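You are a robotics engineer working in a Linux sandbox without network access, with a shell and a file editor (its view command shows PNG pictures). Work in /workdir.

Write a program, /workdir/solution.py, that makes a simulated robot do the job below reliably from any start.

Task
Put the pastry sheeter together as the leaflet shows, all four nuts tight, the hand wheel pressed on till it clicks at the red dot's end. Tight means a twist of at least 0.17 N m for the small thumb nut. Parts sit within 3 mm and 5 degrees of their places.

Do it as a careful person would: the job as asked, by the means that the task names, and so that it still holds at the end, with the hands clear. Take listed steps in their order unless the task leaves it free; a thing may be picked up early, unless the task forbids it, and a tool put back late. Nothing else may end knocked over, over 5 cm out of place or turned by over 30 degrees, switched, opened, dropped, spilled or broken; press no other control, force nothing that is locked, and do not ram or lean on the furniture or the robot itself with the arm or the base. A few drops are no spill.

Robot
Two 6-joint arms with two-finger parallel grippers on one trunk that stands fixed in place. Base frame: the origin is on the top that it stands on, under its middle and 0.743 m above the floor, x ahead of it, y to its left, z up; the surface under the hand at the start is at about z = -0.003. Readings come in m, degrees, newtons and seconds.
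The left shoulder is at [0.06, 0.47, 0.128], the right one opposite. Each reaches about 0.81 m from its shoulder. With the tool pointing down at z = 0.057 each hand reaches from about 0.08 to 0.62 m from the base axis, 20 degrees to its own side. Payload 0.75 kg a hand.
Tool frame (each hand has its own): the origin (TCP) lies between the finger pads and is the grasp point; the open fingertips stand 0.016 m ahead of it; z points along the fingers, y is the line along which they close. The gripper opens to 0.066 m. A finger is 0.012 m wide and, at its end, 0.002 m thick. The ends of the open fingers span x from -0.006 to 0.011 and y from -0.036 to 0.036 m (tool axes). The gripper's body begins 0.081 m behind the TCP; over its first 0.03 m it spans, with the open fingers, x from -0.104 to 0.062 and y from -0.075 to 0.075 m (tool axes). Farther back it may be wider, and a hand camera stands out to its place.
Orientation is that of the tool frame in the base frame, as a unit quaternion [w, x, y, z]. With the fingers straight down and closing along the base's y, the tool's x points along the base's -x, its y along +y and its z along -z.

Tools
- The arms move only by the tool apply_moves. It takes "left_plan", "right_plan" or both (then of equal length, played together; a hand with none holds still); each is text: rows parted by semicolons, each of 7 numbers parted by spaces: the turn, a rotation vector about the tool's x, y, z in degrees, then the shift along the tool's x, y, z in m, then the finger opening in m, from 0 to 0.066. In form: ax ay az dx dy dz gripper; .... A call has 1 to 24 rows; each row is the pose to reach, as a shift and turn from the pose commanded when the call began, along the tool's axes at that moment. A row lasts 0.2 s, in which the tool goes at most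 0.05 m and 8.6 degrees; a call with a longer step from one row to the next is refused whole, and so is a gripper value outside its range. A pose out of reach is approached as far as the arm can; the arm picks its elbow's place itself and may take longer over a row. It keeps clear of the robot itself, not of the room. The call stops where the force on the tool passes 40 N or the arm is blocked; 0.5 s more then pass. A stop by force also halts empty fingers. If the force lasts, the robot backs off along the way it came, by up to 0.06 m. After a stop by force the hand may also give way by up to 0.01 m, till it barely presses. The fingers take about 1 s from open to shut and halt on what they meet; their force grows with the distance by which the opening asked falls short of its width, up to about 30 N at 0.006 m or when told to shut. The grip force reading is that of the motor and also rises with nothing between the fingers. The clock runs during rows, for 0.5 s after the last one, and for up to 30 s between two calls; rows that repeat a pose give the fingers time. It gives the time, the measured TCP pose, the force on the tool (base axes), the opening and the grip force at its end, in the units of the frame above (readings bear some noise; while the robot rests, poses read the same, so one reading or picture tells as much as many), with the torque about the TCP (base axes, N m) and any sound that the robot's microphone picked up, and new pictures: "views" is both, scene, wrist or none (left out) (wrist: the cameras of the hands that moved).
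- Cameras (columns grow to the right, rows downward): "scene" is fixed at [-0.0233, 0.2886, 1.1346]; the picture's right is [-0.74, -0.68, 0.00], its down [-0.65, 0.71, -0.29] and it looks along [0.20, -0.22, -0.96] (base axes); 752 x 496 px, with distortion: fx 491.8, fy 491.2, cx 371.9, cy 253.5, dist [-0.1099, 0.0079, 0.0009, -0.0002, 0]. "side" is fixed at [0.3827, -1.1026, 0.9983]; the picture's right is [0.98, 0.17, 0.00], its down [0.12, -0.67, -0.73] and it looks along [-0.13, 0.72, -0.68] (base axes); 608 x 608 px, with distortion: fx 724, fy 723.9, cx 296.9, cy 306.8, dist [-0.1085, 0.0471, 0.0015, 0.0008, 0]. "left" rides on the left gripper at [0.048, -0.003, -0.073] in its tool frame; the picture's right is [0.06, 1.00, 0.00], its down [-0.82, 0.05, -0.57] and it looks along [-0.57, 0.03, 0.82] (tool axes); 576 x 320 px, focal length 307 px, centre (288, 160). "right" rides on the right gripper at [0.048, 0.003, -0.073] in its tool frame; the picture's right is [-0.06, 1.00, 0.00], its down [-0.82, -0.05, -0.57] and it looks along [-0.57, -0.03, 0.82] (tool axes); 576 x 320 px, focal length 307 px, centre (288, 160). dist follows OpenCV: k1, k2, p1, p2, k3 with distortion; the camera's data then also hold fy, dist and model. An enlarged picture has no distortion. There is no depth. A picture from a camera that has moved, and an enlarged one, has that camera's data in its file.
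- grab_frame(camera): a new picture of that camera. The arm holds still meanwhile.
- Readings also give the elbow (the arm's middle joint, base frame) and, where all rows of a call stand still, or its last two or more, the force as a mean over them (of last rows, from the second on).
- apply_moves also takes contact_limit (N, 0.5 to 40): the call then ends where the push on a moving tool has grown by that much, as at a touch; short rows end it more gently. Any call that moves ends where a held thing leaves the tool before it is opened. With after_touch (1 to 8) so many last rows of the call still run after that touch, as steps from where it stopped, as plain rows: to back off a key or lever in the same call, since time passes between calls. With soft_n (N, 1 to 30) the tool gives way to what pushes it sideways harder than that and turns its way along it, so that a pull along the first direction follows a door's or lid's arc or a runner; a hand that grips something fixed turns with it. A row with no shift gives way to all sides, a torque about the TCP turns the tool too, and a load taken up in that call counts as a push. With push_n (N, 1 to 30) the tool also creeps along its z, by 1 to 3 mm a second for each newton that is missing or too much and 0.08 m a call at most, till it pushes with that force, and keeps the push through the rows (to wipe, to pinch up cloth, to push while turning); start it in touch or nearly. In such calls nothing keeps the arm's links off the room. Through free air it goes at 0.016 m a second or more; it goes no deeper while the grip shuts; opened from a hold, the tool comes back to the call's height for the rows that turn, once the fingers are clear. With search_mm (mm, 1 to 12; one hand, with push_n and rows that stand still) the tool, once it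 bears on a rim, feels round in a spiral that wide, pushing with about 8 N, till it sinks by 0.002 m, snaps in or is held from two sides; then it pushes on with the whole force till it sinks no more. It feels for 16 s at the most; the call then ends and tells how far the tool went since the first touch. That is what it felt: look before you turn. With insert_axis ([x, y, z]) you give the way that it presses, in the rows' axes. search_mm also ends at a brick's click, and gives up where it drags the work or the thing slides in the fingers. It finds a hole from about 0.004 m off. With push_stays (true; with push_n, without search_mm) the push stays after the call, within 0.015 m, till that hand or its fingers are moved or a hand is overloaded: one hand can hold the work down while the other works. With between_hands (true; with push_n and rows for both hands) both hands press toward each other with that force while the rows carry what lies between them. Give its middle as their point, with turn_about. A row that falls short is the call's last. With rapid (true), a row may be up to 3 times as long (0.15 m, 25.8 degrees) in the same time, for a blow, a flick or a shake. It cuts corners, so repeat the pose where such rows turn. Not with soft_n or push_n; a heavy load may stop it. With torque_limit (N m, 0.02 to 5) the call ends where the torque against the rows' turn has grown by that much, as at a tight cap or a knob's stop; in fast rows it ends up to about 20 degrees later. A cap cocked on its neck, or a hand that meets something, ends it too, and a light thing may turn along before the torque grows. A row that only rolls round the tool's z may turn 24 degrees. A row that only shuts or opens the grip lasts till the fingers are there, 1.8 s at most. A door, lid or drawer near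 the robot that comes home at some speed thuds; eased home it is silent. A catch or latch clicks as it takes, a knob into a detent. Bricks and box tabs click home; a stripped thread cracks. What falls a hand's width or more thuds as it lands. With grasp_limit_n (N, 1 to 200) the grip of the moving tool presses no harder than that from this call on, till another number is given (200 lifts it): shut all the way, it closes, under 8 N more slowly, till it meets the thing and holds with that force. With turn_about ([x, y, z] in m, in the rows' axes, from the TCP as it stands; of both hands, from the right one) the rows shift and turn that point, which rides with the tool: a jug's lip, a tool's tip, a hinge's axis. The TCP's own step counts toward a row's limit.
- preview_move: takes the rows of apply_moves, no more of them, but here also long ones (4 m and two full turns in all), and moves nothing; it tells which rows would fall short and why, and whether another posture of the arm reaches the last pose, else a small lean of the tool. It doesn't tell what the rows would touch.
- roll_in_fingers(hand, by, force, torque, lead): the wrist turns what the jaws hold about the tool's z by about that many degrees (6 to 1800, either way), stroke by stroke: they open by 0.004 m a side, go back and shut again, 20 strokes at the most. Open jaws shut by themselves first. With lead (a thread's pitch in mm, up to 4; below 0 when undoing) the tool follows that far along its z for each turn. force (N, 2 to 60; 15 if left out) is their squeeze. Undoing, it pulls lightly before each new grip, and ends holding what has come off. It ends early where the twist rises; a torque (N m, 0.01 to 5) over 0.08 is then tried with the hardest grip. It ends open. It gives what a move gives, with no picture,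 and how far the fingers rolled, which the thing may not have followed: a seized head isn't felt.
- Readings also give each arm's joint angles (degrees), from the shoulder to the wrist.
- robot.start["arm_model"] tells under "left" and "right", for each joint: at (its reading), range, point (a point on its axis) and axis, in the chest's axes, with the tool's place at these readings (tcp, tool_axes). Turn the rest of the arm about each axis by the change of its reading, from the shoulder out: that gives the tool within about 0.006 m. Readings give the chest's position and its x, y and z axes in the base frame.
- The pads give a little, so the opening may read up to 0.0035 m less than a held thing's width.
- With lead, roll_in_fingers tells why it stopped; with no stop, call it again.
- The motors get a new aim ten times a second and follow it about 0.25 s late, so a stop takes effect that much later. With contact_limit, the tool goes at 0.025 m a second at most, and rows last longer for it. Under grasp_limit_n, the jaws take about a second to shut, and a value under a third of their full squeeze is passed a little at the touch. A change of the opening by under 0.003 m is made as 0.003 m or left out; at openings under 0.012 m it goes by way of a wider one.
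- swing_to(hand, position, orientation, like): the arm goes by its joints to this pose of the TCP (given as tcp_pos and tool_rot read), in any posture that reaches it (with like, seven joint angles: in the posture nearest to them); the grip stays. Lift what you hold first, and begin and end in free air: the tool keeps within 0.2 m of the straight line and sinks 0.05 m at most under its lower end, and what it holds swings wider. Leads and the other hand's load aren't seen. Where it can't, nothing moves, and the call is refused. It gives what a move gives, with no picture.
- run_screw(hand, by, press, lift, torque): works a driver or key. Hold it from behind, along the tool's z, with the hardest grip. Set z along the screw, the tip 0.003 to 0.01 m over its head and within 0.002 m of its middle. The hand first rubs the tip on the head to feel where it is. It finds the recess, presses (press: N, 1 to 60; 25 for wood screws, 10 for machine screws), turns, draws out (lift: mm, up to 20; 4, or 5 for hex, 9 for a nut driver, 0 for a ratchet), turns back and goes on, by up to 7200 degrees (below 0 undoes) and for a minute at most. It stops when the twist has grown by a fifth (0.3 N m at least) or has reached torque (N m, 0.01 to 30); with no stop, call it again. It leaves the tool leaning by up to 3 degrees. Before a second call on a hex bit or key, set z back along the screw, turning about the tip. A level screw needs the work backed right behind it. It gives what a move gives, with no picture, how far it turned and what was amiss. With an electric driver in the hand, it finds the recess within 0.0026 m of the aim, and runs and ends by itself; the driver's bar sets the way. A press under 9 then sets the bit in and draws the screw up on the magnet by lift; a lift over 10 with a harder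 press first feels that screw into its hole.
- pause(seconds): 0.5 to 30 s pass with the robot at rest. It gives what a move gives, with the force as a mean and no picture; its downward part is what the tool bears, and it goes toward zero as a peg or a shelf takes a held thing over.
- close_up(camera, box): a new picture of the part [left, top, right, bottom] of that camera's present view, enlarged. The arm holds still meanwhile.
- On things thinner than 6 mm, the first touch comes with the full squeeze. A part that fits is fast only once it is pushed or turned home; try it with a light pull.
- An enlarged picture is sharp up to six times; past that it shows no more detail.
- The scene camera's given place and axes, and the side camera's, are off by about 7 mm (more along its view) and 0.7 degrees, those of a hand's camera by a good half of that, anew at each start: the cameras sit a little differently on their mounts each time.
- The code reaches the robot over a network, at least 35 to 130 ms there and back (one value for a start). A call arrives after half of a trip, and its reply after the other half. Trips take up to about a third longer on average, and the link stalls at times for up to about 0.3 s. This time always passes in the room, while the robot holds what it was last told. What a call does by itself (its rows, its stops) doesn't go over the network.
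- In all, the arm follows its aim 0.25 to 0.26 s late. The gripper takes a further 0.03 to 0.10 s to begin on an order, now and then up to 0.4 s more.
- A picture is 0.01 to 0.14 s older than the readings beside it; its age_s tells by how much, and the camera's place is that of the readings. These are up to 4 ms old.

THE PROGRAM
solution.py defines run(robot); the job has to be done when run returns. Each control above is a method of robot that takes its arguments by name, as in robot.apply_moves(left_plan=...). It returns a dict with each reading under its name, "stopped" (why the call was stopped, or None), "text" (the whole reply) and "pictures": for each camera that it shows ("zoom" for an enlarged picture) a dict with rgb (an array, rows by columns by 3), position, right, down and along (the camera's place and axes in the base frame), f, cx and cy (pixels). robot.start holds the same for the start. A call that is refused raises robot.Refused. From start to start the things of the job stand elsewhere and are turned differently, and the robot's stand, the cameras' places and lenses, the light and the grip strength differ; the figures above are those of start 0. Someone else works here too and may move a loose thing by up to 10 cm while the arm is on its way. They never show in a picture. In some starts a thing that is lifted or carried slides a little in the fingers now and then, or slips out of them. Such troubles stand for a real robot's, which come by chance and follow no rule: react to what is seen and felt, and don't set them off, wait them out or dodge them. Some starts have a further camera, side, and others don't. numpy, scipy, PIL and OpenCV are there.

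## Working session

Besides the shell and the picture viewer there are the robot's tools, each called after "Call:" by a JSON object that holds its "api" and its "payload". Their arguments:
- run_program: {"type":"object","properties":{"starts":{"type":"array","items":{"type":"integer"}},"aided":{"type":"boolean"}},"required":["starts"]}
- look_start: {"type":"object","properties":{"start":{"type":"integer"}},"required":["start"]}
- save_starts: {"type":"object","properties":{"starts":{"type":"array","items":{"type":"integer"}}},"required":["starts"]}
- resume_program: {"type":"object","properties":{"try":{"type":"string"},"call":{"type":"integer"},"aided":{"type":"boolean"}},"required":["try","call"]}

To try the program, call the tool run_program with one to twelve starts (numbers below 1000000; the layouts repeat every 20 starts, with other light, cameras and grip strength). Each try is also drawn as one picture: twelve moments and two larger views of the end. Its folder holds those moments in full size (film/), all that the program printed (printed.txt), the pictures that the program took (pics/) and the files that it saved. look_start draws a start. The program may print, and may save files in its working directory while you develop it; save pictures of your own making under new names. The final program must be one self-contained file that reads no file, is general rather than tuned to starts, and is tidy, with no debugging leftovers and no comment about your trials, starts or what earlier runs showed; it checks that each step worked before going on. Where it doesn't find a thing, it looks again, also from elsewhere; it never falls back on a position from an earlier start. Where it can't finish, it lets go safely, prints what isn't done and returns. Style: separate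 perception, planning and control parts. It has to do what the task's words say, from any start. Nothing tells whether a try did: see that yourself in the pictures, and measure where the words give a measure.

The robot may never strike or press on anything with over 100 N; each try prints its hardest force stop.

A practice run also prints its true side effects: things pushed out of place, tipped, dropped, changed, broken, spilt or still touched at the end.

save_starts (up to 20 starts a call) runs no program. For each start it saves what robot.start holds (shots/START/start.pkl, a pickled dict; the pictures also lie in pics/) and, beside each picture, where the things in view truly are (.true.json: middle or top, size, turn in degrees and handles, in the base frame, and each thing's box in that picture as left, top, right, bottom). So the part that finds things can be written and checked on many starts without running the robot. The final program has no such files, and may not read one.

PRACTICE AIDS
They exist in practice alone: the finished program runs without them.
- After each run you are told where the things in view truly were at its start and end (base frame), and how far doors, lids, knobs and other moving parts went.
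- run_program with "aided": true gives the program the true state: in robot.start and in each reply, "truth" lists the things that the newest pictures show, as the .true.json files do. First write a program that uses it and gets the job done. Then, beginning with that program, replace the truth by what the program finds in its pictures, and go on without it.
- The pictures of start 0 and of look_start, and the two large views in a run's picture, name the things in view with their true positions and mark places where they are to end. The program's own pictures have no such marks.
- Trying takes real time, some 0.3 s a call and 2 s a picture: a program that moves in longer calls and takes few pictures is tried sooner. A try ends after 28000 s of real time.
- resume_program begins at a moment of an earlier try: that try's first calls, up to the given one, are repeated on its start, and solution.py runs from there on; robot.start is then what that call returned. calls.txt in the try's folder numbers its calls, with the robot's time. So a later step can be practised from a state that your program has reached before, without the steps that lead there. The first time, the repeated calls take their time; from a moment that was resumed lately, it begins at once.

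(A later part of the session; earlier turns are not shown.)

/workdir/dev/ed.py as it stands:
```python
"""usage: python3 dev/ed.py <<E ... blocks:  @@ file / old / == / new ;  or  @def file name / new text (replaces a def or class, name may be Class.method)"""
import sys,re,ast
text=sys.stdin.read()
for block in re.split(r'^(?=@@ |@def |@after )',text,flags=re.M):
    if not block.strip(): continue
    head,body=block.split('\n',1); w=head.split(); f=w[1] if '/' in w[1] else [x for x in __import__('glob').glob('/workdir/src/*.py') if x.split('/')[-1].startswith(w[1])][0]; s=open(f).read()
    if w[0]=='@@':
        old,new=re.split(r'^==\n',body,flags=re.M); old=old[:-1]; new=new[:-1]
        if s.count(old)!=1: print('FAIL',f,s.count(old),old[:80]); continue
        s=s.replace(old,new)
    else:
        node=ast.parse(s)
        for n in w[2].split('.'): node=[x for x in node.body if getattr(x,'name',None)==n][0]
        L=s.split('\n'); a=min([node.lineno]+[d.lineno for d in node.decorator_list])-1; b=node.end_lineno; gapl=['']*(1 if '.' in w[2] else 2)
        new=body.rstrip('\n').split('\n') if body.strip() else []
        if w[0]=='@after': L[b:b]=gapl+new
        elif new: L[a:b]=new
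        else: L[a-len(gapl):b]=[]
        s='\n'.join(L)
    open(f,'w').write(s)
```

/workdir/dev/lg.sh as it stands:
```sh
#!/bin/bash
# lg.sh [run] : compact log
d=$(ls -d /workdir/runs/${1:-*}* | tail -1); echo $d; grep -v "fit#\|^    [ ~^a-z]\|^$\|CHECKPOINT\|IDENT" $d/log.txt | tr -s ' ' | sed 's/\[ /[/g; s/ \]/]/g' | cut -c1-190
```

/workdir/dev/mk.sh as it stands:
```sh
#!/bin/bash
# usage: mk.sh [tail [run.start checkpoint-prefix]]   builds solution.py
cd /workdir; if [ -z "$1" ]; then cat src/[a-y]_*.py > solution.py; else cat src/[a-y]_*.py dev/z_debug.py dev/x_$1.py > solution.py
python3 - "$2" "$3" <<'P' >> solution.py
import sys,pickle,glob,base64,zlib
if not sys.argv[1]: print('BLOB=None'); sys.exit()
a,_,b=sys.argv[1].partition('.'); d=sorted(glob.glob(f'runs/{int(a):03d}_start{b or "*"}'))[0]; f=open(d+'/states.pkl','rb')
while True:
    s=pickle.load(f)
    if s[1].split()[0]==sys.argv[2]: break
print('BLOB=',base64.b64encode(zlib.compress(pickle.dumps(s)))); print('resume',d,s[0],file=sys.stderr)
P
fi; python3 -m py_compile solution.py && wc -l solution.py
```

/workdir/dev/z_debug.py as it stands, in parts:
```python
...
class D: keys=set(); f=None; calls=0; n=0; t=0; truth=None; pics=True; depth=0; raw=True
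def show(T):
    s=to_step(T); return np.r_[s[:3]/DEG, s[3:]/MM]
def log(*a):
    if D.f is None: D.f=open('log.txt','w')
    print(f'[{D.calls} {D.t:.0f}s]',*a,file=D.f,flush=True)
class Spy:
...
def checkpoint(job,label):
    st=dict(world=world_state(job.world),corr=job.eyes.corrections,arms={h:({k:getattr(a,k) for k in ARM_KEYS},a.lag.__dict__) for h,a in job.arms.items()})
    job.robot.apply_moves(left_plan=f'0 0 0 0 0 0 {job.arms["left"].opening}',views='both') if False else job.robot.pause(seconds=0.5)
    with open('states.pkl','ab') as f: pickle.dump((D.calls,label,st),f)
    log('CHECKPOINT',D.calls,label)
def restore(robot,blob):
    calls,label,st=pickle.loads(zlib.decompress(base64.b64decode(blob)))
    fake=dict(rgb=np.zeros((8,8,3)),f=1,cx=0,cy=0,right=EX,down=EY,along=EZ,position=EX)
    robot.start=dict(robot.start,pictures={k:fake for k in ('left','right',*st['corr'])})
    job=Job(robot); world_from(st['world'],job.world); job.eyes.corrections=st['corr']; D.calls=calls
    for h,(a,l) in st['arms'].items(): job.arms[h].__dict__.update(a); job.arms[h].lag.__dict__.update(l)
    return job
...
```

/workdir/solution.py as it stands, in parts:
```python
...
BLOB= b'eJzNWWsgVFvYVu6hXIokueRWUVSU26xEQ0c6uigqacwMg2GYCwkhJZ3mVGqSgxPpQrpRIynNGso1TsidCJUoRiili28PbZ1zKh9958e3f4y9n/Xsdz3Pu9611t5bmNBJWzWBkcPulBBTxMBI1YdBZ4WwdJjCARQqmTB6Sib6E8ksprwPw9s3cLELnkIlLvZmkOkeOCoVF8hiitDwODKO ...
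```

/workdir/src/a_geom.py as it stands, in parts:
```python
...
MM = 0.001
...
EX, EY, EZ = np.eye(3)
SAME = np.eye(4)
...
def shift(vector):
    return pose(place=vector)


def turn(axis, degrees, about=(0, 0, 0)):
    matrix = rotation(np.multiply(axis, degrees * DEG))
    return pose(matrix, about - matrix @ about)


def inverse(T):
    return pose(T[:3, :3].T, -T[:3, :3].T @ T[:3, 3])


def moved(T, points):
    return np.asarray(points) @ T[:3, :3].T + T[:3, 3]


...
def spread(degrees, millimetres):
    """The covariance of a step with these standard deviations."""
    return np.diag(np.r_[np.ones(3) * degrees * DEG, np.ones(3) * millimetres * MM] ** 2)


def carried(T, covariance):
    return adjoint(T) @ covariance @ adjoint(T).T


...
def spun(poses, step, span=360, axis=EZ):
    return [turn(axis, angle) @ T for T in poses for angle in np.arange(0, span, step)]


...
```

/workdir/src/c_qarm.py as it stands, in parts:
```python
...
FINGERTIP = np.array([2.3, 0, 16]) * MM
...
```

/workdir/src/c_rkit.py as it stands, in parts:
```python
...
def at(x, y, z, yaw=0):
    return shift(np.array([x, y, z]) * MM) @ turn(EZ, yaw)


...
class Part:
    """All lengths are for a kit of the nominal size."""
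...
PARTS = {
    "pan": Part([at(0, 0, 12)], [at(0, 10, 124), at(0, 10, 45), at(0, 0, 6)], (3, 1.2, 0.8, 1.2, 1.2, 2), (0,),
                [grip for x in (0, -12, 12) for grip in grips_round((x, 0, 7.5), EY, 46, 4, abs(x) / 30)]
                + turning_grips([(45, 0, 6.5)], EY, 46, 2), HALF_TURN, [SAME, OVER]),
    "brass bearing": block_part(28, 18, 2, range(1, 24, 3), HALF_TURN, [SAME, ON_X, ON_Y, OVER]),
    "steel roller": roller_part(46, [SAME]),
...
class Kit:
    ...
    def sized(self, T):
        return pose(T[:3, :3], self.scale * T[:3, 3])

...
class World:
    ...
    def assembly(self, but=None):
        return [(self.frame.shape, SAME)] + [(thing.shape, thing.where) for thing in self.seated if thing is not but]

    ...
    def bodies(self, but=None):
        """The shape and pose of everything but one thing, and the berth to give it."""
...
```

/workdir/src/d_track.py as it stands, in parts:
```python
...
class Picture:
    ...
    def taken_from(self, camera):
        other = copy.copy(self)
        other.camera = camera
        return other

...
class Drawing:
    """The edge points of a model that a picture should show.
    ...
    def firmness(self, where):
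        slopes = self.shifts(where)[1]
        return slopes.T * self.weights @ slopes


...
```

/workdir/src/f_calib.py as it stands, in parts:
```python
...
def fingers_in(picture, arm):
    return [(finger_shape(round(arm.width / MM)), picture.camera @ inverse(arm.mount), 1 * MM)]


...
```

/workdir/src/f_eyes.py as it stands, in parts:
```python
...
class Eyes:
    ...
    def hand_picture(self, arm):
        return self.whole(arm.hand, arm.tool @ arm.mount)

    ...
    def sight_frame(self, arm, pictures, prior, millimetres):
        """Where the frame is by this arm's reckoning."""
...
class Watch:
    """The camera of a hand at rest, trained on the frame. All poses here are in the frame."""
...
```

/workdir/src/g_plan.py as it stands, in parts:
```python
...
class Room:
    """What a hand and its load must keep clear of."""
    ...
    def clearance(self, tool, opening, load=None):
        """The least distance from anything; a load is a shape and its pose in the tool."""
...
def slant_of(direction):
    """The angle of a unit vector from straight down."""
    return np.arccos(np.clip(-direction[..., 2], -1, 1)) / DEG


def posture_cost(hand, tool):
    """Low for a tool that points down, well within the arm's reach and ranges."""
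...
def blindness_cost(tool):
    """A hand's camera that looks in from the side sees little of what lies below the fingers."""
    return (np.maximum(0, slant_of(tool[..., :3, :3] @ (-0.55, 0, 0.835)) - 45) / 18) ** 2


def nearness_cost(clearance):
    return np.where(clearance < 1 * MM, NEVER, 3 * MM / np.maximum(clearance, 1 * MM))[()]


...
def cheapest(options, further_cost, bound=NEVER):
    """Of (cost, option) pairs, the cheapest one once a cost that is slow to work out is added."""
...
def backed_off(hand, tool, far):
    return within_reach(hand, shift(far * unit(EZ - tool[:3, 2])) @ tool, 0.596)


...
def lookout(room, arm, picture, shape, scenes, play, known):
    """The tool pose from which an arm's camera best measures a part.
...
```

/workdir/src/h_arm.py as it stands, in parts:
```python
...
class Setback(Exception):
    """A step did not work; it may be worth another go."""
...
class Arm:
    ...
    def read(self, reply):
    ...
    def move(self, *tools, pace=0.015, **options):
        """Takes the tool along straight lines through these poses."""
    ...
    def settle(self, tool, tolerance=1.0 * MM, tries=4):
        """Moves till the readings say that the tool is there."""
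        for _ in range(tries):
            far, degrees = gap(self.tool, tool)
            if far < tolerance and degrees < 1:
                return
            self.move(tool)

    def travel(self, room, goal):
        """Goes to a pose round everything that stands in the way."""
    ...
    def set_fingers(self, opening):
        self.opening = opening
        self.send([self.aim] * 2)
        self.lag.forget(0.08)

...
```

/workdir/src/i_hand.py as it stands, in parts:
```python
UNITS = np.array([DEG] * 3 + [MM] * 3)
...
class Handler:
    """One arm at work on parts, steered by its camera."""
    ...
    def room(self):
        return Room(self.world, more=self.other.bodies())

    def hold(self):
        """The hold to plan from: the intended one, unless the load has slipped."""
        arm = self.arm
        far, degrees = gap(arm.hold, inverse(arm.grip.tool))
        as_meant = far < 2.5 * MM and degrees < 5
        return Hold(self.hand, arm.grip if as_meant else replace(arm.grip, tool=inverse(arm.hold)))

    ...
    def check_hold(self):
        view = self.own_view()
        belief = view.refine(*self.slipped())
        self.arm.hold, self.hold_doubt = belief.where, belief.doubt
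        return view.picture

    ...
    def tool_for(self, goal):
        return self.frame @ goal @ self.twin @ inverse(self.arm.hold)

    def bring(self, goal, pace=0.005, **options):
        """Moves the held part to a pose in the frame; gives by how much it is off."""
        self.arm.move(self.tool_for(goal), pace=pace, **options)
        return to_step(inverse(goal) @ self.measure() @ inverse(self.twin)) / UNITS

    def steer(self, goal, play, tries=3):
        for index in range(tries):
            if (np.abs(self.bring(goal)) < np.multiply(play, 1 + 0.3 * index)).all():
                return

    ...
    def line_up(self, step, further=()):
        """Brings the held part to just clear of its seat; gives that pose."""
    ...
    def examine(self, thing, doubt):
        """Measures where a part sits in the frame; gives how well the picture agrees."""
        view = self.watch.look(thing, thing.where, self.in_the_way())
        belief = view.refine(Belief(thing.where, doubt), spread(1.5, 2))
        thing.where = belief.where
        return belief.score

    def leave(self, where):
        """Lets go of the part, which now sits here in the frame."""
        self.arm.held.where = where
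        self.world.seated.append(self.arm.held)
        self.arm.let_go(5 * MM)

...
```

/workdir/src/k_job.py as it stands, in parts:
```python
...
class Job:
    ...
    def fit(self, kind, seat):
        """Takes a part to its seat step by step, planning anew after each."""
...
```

View /workdir/runs/040_start20/film.png

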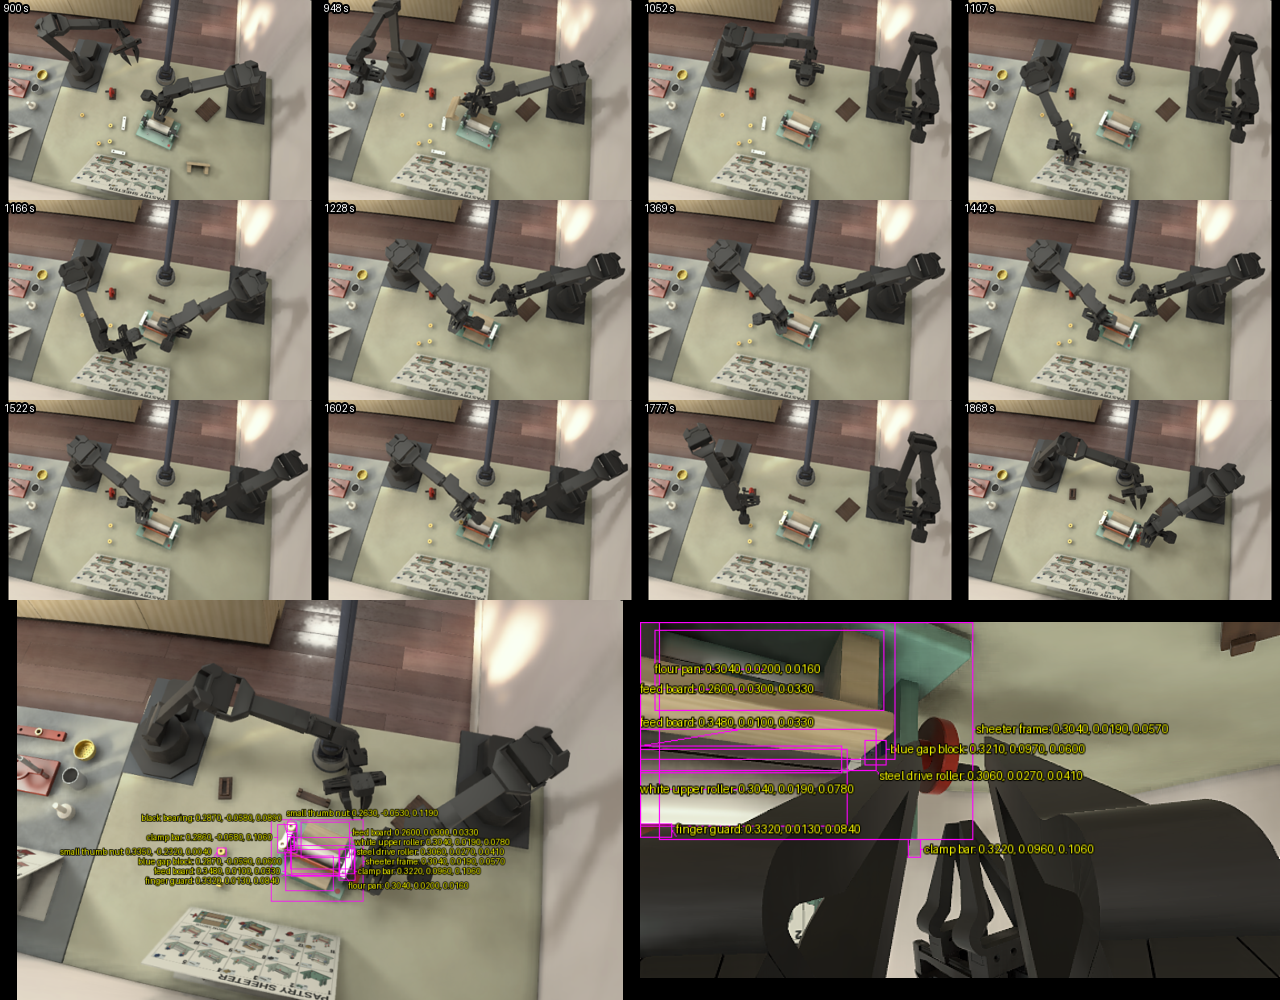

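```bash
cd /workdir && grep "fit#" runs/040_start20/log.txt | awk -F'[][]' '$2+0>=1229' | grep frame | cut -c1-130; cat dev/last.py dev/vf.py | head -30; python3 dev/last.py 040 zoom -11 -9 -5 -3 -2 -1
```

```text
[1231 1840s]    fit#41 frame s=0.00/0.00 n=0 st=0.0 [0. 0. 0. 0. 0. 0.]
[1234 1842s]    fit#47 frame s=0.00/0.00 n=0 st=0.0 [0. 0. 0. 0. 0. 0.]
[1237 1844s]    fit#53 frame s=0.00/0.00 n=0 st=0.0 [0. 0. 0. 0. 0. 0.]
[1240 1846s]    fit#59 frame s=0.00/0.00 n=0 st=0.0 [0. 0. 0. 0. 0. 0.]
[1243 1849s]    fit#65 frame s=0.00/0.00 n=0 st=0.0 [0. 0. 0. 0. 0. 0.]
[1246 1852s]    fit#71 frame s=0.00/0.00 n=0 st=0.0 [0. 0. 0. 0. 0. 0.]
[1249 1855s]    fit#77 frame s=0.00/0.00 n=0 st=0.0 [0. 0. 0. 0. 0. 0.]
[1252 1858s]    fit#83 frame s=0.00/0.00 n=0 st=0.0 [0. 0. 0. 0. 0. 0.]
[1255 1861s]    fit#89 frame s=0.00/0.00 n=7 st=0.0 [ 0.  0. -0.  0.  0.  0.]
[1258 1864s]    fit#95 frame s=0.29/0.00 n=5 st=3.6 [-0.04 -0.04  0.07  3.73 -2.26  0.46]
"""last.py run kind i j ... : montage of pictures by index"""
import cv2,glob,sys,numpy as np
f=sorted(glob.glob(f'/workdir/runs/{sys.argv[1]}*/pics/*{sys.argv[2]}*.png'),key=lambda x:int(x.split('/')[-1].split('_')[0]))
ims=[cv2.resize(cv2.imread(f[int(i)]),(432,240),interpolation=cv2.INTER_AREA) for i in sys.argv[3:]]
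while len(ims)%3: ims.append(0*ims[0])
cv2.imwrite('/workdir/dev/m.png',np.vstack([np.hstack(ims[i:i+3]) for i in range(0,len(ims),3)]))
"""vf.py run n[p|r] ... : montage of fits (p: prior, r: raw) -> dev/m.png"""
exec(open('/workdir/dev/lib.py').read())
ims=[]
for a in sys.argv[1:]:
    if ':' in a: F=fits_of(a[:-1]); continue
    r=thaw(F[int(a.rstrip('prw'))]); p=r['pics'][-1 if 'w' in a else 0]
    im=np.ascontiguousarray(overlay(p,[] if 'r' in a else [(r['members'],r['prior' if 'p' in a else 'where'])],r['screens'])[::-1,::-1])
    if im.shape[1]!=1152: im=cv2.resize(im,None,fx=640/im.shape[0],fy=640/im.shape[0],interpolation=cv2.INTER_AREA)
    cv2.putText(im,f"{a} {r['score']:.2f}",(8,34),0,1.1,(255,255,0),2); ims.append(im)
n=len(ims); mont(ims,'/workdir/dev/m.png',1 if n==1 else 2 if n<=4 else 3,0,.85 if n==1 else .6 if n<=4 else .45)
```

View /workdir/dev/m.png

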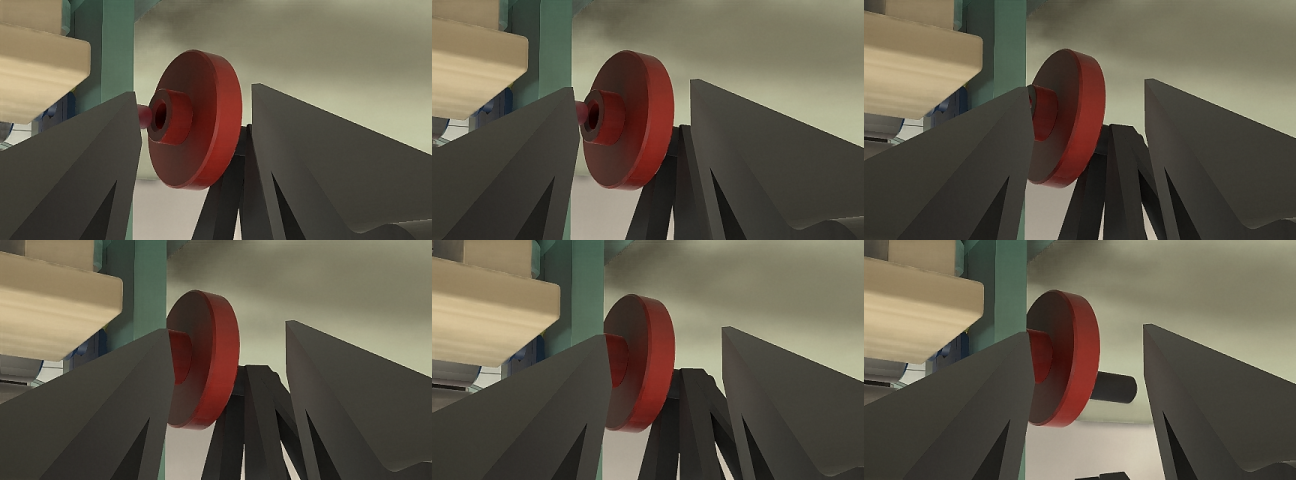

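```bash
cd /workdir && tail -3 runs/040_start20/log.txt | cut -c1-200; sed -n '/^class Drawing/,/^class EdgeM/p;/^def locate/,/^$/p;/^def depth_doubt/,/^$/p' src/d_track.py; sed -n '/^def frame_solids/,/^$/p;/^def finger_/,/^$/p;/^def hand_/,/^$/p;/^def steel/,/^$/p' src/c_parts.py
```

```text
[1260 1866s]    > apply_moves heard: snap
[1262 1868s]    fit#103 wheel s=0.57/0.59 n=106 st=4.3 [ 3.08 -0.65 -3.19 -1.98 -0.9  -0.63]
[1262 1868s] 0.531370449153109
def depth_doubt(picture, where, share=0.015):
    """A thing that is a little larger and as much farther off looks the same."""
    sight = share * np.r_[0, 0, 0, moved(inverse(where), picture.camera[:3, 3])]
    return np.outer(sight, sight)

class Drawing:
    """The edge points of a model that a picture should show.

    A model is off by the same amount all along an edge, so all the points
    together count for no more than a few independent ones."""
    INDEPENDENT, MODEL_ERROR = 12, 0.15 * MM

    def __init__(self, picture, members, where, screens):
        points, tangents, rim = visible_edges(picture, members, where, screens)
        pixels, normals = drawn(picture, where, points, tangents)
        keep = thinned(pixels, normals, 3)
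        self.picture, self.points, self.rim = picture, points[keep], rim[keep]
        self.pixels, self.normals = pixels[keep], normals[keep]
        self.worth = worth_of(self.normals, self.rim)
        depths = moved(inverse(picture.camera) @ where, self.points)[:, 2]
        self.weights = (self.worth * self.INDEPENDENT / (self.worth.sum() + 25)
                        / (0.3 ** 2 + (self.MODEL_ERROR * picture.f / depths) ** 2))

    def shifts(self, where):
        """How far each point has gone across its edge, and how that changes with the pose."""
        to_camera = inverse(self.picture.camera) @ where
        local = moved(to_camera, self.points)
        flat = local[:, :2] / local[:, 2:]
        gone = ((self.picture.centre + self.picture.f * flat - self.pixels) * self.normals).sum(1)
        pull = np.c_[self.normals, -(flat * self.normals).sum(1)] * self.picture.f / local[:, 2:]
        pull = pull @ to_camera[:3, :3]
        return gone, np.c_[np.cross(self.points, pull), pull]

    def firmness(self, where):
        slopes = self.shifts(where)[1]
        return slopes.T * self.weights @ slopes


class EdgeMatches(Drawing):
def locate(pictures, members, prior, covariance, screens=(), count=3, most=150, slack=0, last=None):
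    """The best fit of a model near a prior pose.

def frame_solids():
    solids = [box((-105, 105), (-80, 80), (0, 12), "green", 3, 4)]
    for end in SIDES:
        post, pocket = (end * 79, end * 91), (end * 72.1, end * 79)
        solids += [box(post, (-12.5, 12.5), (12, 28), "green"),
                   box(pocket, (-35.7, -24.5), (70, 74), "green")]
        for s in SIDES:
            flank = [(12.5, 12), (39, 12), (39, 110.2), (14.5, 110.2), (12.5, 107.2)]
            lip = [(3.3, 74), (5.6, 74), (5.6, 109.4), (4.6, 109.4), (3.3, 105.4)]
            solids += [prism(post, [(s * y, z) for y, z in flank], "green"),
                       prism(pocket, [(s * y - 30.1, z) for y, z in lip], "green", 0.1),
                       cylinder((end * 85, s * 26, 110.2), (end * 85, s * 26, 127), 2.9, "steel", taper=1),
                       cylinder((end * 45, s * 49, 12), (end * 45, s * 49, 26.1), 3.95, "steel", taper=2)]
    return solids + [cylinder((88, -60, 11), (88, -60, 12.6), 7.1, "red", 0.05)], []

def finger_solids(opening):
    """The two fingers at an opening in mm, the pointed halves first."""
    sections = [((-2.7, 7.3), (0, 1.6), 16), ((-20.5, 17.2), (5, 24.4), -34),
                ((-28, 26), (7, 29), -55), ((-28, 33), (7, 30), -73)]
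    return [polyhedron([(x, s * (y + opening / 2), z) for xs, ys, z in piece for x in xs for y in ys],
                       "black", 0.01, pitch)
            for piece, pitch in ((sections[:2], 2), (sections[1:], 5)) for s in SIDES]

def hand_shape(opening):
    body = [((-22, 22), (-76, 76), (-92, -73)), ((22, 62), (-11, 11), (-110, -74)),
            ((-118, -40), (-22, 22), (-140, -92)), ((-40, 22), (-40, 40), (-110, -81)),
            ((-40, 36), (-42, 42), (-230, -110))]
    return Shape(finger_solids(opening) + [box(*spans, "black", 0.01, 8) for spans in body])

def finger_shape(opening):
    return Shape(finger_solids(opening))

def hand_at(opening):
    return hand_shape(round(opening / MM))
```

```bash
cd /workdir && python3 dev/ed.py <<'E'
@@ c_rkit
Part([at(124.4, 0, 46)], [at(32, 0, 0), at(13, 0, 0)], (30, 1.5, 1.5, 1.5, 0.7, 0.7), (0,),
==
Part([at(122.5, 0, 46)], [at(34, 0, 0), at(18, 0, 0)], (30, 1.5, 1.5, 1.5, 0.7, 0.7), (3,),
@@ c_qarm
FINGER_CORNERS = 
==
GAZE = np.array([-0.55, 0, 0.835])      # of a hand's camera
FINGER_CORNERS = 
@@ g_plan
tool[..., :3, :3] @ (-0.55, 0, 0.835))
==
tool[..., :3, :3] @ GAZE)
@@ g_plan
        costs = posture_cost(hold.hand, tools) + blindness_cost(tools) + (slant_of(tools[..., :3, 2]) / 35) ** 2
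==
        looking_away = tools[..., :3, :3] @ GAZE @ (self.world.frame.where[:3, :3] @ self.part.outward)
        costs = (posture_cost(hold.hand, tools) + blindness_cost(tools) + (slant_of(tools[..., :3, 2]) / 35) ** 2
                 + (4 * np.maximum(0, looking_away)) ** 2)
@after g_plan widest_stroke
def pressing_pose(room, hand, points, direction):
    """The tool pose in which shut fingers stand best to press on one of some points, a little short of it."""
    turns = spun([turn(EY, 180 - lean) @ T for lean in (0, 20, 35, 50, 65) for T in spun([SAME], 45)], 30)
    tools = np.concatenate([shift(point - 7 * MM * direction) @ turns @ shift(-FINGERTIP) for point in points])
    costs = posture_cost(hand, tools) + blindness_cost(tools) + 5 * (1 - tools[:, :3, 2] @ direction)
    return cheapest(zip(costs, tools), lambda tool: 3 * nearness_cost(room.clearance(tool, 0) - 2 * MM))[1]
@@ h_arm
        self.force = np.array(reply[f"{self.hand}_ft_force"])
        self.moment = np.array(reply[f"{self.hand}_moment"])
        self.reply = reply
==
        self.force = np.array(reply[f"{self.hand}_ft_force"])
        self.clicks += len(re.findall(r"heard:.*(click|snap)", reply["text"]))
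@@ h_arm
        self.read(robot.start)
==
        self.clicks = 0
        self.read(robot.start)
@@ a_geom
import math
==
import math
import re
@def i_hand Handler.post_watch
    def post_watch(self, way, play):
        """Brings the other hand to where it sees the held part well at these poses in the frame."""
        arm, world = self.arm, self.world
        picture = self.check_hold()
        scenes = [(self.frame @ T @ self.twin, arm.bodies(self.tool_for(T), 0.03)) for T in way]
        known = self.hold_doubt + spread(0.2, 0.4) + self.frame_doubt(picture, way[-1] @ self.twin)
        tool = lookout(Room(world, margin=0.01), self.other, picture, arm.held.shape, scenes, UNITS * play, known)
        if tool is None:
            raise Setback("the other hand finds no place to watch from")
        self.other.travel(Room(world, more=arm.bodies()), tool)
        self.watch = Watch(self.eyes, self.other)

    def frame_doubt(self, picture, where):
        """What this hand's view of the frame leaves open of the load's pose, once that is here in the frame."""
        arm = self.arm
        view = picture.taken_from(where @ inverse(arm.hold) @ arm.mount)
        drawing = Drawing(view, self.world.assembly(), SAME, fingers_in(view, arm) + [(arm.held.shape, where, 0.0)])
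        prior = carried(where, spread(0.8, 3))
        return carried(inverse(where), np.linalg.inv(drawing.firmness(SAME) + np.linalg.inv(prior)))
@def i_hand Handler.seat
    def slide_on(self, step):
        """Pushes the wheel onto the shaft as far as it goes easily."""
        arm, wheel, top = self.arm, step.thing, self.line_up(step)
        arm.clicks = 0
        for aside in [SAME] * 2 + spun([at(0, 2.5, 0), at(0, 5, 0)], 90, axis=EX):
            self.steer(top @ aside, PARTS["wheel"].play)
            if self.bring(step.where @ at(7, 0, 0) @ shift(aside[:3, 3]), 0.002, touching=True)[3] < 3.5:
                break
        else:
            raise Setback("the wheel does not go onto the shaft")
        self.bring(step.where, 0.002, touching=True)
        self.leave(step.where @ at(5, 0, 0) @ step.twin)
        arm.move(backed_off(self.hand, arm.tool, 0.05), pace=0.008)
        self.examine(wheel, spread((15, 2, 2), (2.5, 0.5, 0.5)))
        wheel.fast = arm.clicks > 0

    def poise(self, points, direction):
        """Brings the shut fingers up to one of some points of the assembly; tells whether they can get there."""
        arm, frame = self.arm, self.world.frame.where
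        tool = pressing_pose(self.room(), self.hand, moved(frame, points), frame[:3, :3] @ direction)
        if tool is not None:
            tool, self.frame = inverse(frame) @ tool, frame
            arm.set_fingers(0.0)
            arm.travel(self.room(), frame @ shift(-0.02 * direction) @ tool)
            for millimetres in (2.5, 1.2):
                self.frame = self.eyes.sight_frame(arm, [self.eyes.hand_picture(arm)], self.frame, millimetres).where
                arm.settle(self.frame @ tool, 1.5 * MM)
        return tool is not None

    def press(self, direction, newtons):
        """Presses on from where the fingers are poised, till there is a click or about this force."""
        arm, direction = self.arm, self.frame[:3, :3] @ direction
        start, arm.clicks = arm.tool, 0
        for far in np.arange(9, 50, 3) * MM:
            stopped = arm.move(shift(far * direction) @ start, pace=0.1, touching=True)
            if stopped or arm.clicks or -arm.force @ direction > newtons:
                break
        return start

    def seat(self, step):
        {"nut": self.screw_on, "wheel": self.slide_on}.get(step.thing.kind, self.drop_in)(step)
E
cat > dev/x_wheel.py <<'E'
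def run(robot):
    robot=Spy(robot)
    try:
        job=restore(robot,BLOB); w=job.world
        job.fit('wheel',w.kit.sized(PARTS['wheel'].seats[0])); checkpoint(job,'17 wheel')
        wheel=w.seated[-1]; h=job.handlers['left']; arm=h.arm
        log(h.poise([moved(wheel.where,(5.7*MM,0,0))],-EX),(inverse(h.frame)@arm.tool).round(2))
        d=-h.frame[:3,0]; start=arm.tool
        for far in np.arange(9,52,3):
            st=arm.move(shift(far*MM*d)@start,pace=.1,touching=True)
            h.examine(wheel,spread((5,2,2),(2.5,.5,.5)))
            log(far,st,'F',h.frame[:3,:3].T@arm.force,'tool',h.frame[:3,:3].T@(arm.tool-start)[:3,3]/MM,show(wheel.where),[t['centre'] for t in D.truth if 'frame' in t['name']])
            if st: break
        arm.move(start,touching=True)
    except Exception: log(traceback.format_exc())
E
dev/mk.sh wheel 38 16
```

```text
2847 solution.pyresume runs/038_start20 1175
```

Call:
{"api": "resume_program", "payload": {"try": "038_start20", "call": 1175, "aided": true}}

```text
start 20: the program ran to its end; ended at 1878 s after 106 calls; force stops 0; side effects: none; picture: runs/041_start20/film.png
truly, at the start (base frame, m): sheeter frame middle [0.304, 0.019, 0.057], turned 77.0 degrees; flour pan middle [0.368, 0.251, 0.003], turned 101.0 degrees; brass bearing middle [0.403, -0.157, 0.005], turned -148.0 degrees; brass bearing middle [0.226, -0.429, 0.005], turned -28.0 degrees; blue gap block middle [0.141, -0.154, 0.015], turned 168.0 degrees; blue gap block middle [0.263, -0.53, 0.015], turned 116.0 degrees; black bearing middle [0.543, -0.331, 0.008], turned 10.0 degrees; black bearing middle [0.407, -0.314, 0.008], turned 71.0 degrees; steel drive roller middle [0.111, 0.271, 0.019], turned -34.0 degrees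; white upper roller middle [0.171, 0.242, 0.019], turned 146.0 degrees; clamp bar middle [0.307, -0.167, 0.002], turned -83.0 degrees; feed board middle [0.48, 0.247, 0.02], turned 91.0 degrees; clamp bar middle [0.461, -0.159, 0.002], turned -179.0 degrees; feed board middle [0.362, 0.475, 0.02], turned -165.0 degrees; finger guard middle [0.141, -0.023, 0.019], turned -101.0 degrees; small thumb nut middle [0.335, -0.232, 0.004], turned -125.0 degrees
truly, at the end (base frame, m): sheeter frame middle [0.304, 0.019, 0.057], turned 77.0 degrees; flour pan middle [0.304, 0.02, 0.016], turned 77.0 degrees; brass bearing middle [0.286, -0.059, 0.033], turned 77.0 degrees; blue gap block middle [0.286, -0.059, 0.06], turned -103.0 degrees; blue gap block middle [0.321, 0.097, 0.06], turned -103.0 degrees; black bearing middle [0.321, 0.096, 0.089], turned -103.0 degrees; black bearing middle [0.287, -0.059, 0.089], turned 77.0 degrees; steel drive roller middle [0.305, 0.027, 0.041], turned 167.0 degrees; white upper roller middle [0.303, 0.019, 0.078], turned -13.0 degrees; clamp bar middle [0.286, -0.059, 0.106], turned -104.0 degrees; feed board middle [0.348, 0.009, 0.033], turned 77.0 degrees; clamp bar middle [0.322, 0.096, 0.106], turned 77.0 degrees; feed board middle [0.26, 0.03, 0.033], turned 77.0 degrees; finger guard middle [0.332, 0.013, 0.084], turned -103.0 degrees; small thumb nut middle [0.335, -0.232, 0.004], turned -125.0 degrees; small thumb nut middle [0.262, -0.053, 0.119], turned -71.0 degrees
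```

```bash
cd /workdir && dev/lg.sh 041 | cut -c1-220
```

```text
/workdir/runs/041_start20
[1175 0s] PLAN pick up: wheel right lean 32 drop 0 at [0.16 -0.27 0.02] 2.1s
[1191 1786s] PICKED wheel w=10.1/10.6 off [0.6 -1.7 -0.5 1.2 -0.8 -0.3]
[1191 1786s] PLAN take over: wheel left lean 59 drop 0 at [0.18 -0. 0.14] 2.3s
[1212 1811s] PICKED wheel w=9.9/11.2 off [0.1 -0.2 -0. -0.6 0.2 -0.3]
[1212 1811s] PLAN seat: wheel left lean 15 drop 3 at [0.11 0. 0.04] 0.1s
[1220 1831s] WATCH from [2. 205. 109.]
[1225 1833s] z=43 err [-0.1 -0.3 0.7 1.3 -0.8 0.6] F [1 0 1] slip [-0.4 0.4 -2.] 
[1228 1836s] z=43 err [0.2 -0.1 0.4 0.9 -1.1 0.5] F [-2 2 -1] slip [-0.3 0.8 -2.6] 
[1231 1838s] z=43 err [0. -0. -0.1 0.1 -0.6 0.5] F [0 0 1] slip [-0.2 0.9 -2.7] 
[1234 1839s] z=43 err [-0.1 -0.2 0. 0.3 -0.5 -0.2] F [2 -1 -1] slip [-0.1 1. -2.7] 
[1237 1842s] z=43 err [0.2 -0.1 0.1 2.4 -0.4 -0.2] F [-2 3 0] slip [-0.1 1.1 -2.7] 
[1240 1845s] z=43 err [-0.1 -1. -0.5 2.5 -1.1 -0.3] F [-2 4 0] slip [0.1 0.5 -2.3] 
[1243 1849s] SEATED wheel [-2.7 0.3 -1.4 1.6 0.2 -0.2] 
[1250 1859s] True [[-0.21 0.65 -0.73 0.14]
 [0.81 0.53 0.24 -0.01]
 [0.55 -0.54 -0.64 0.05]
 [0. 0. 0. 1.]]
[1252 1860s] 9 None F [4.43 3.68 1.26] tool [-5.18 0.11 -1.16] [-90.8 -0.54 -0.9 115.09 -0.32 42.05] [[0.304, 0.019, 0.057]]
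[1254 1862s] 12 None F [7.22 4.49 0.77] tool [-5.41 -2.06 -1.92] [-90.59 1.8 -1.76 113.74 -0.61 42.26] [[0.304, 0.019, 0.057]]
[1256 1863s] 15 None F [7.49 3.72 0.86] tool [-5.42 -2.97 -1.96] [-91.69 -0.43 -1.71 114.36 -0.94 42.48] [[0.304, 0.019, 0.057]]
[1258 1864s] 18 None F [9.16 4.49 1.17] tool [-5.64 -5.14 -2.82] [-92.22 -0.72 -1.91 114.12 -1.18 42.66] [[0.304, 0.019, 0.057]]
[1260 1865s] 21 None F [11.96 5.3 0.39] tool [-5.95 -6.41 -1.89] [-91.85 -1.18 -1.86 114.01 -1.48 43.07] [[0.304, 0.019, 0.057]]
[1262 1866s] 24 None F [11.03 3.85 1.97] tool [-5.86 -8.29 -3.76] [-92.27 -1.08 -2.04 113.96 -1.49 42.8] [[0.304, 0.019, 0.057]]
[1264 1867s] 27 None F [14.75 6.07 2.2] tool [-6.01 -8.53 -3.95] [-91.61 -1.15 -1.98 113.87 -1.56 42.68] [[0.304, 0.019, 0.057]]
[1266 1869s] 30 None F [15.6 5.44 1.8] tool [-6.84 -10.25 -4.78] [-90.76 -0.03 -2.02 113.44 -1.68 42.68] [[0.304, 0.019, 0.057]]
[1267 1870s] > apply_moves heard: snap
[1268 1870s] 33 None F [15.83 2.95 0.26] tool [-7.8 -13.66 -4.65] [-90.19 0.56 -2.85 112.92 -1.85 42.85] [[0.304, 0.019, 0.057]]
[1270 1871s] 36 None F [17.95 4.51 1.08] tool [-7.87 -13.75 -4.68] [-90.18 0.61 -3.03 112.84 -1.98 42.87] [[0.304, 0.019, 0.057]]
[1272 1872s] 39 None F [18.84 5.08 3.09] tool [-8.08 -14.2 -5.2] [-90.03 0.76 -3.18 112.86 -2.08 42.81] [[0.304, 0.019, 0.057]]
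[1274 1873s] 42 None F [22.97 7.26 4.83] tool [-7.99 -15.1 -6.01] [-89.85 0.82 -3.25 112.84 -2.17 42.77] [[0.304, 0.019, 0.057]]
[1276 1874s] 45 None F [22.24 6.42 2.72] tool [-8.2 -16.57 -6.86] [-89.55 1.01 -3.36 112.83 -2.3 42.82] [[0.304, 0.019, 0.057]]
[1278 1876s] 48 None F [25.51 8.85 3.36] tool [-8.47 -17.52 -7.38] [-89.35 1.08 -3.38 112.81 -2.42 42.85] [[0.304, 0.019, 0.057]]
[1280 1877s] 51 None F [25.22 6.84 3.33] tool [-8.98 -19.35 -7.66] [-89.29 0.93 -3.24 112.86 -2.54 42.95] [[0.304, 0.019, 0.057]]
```

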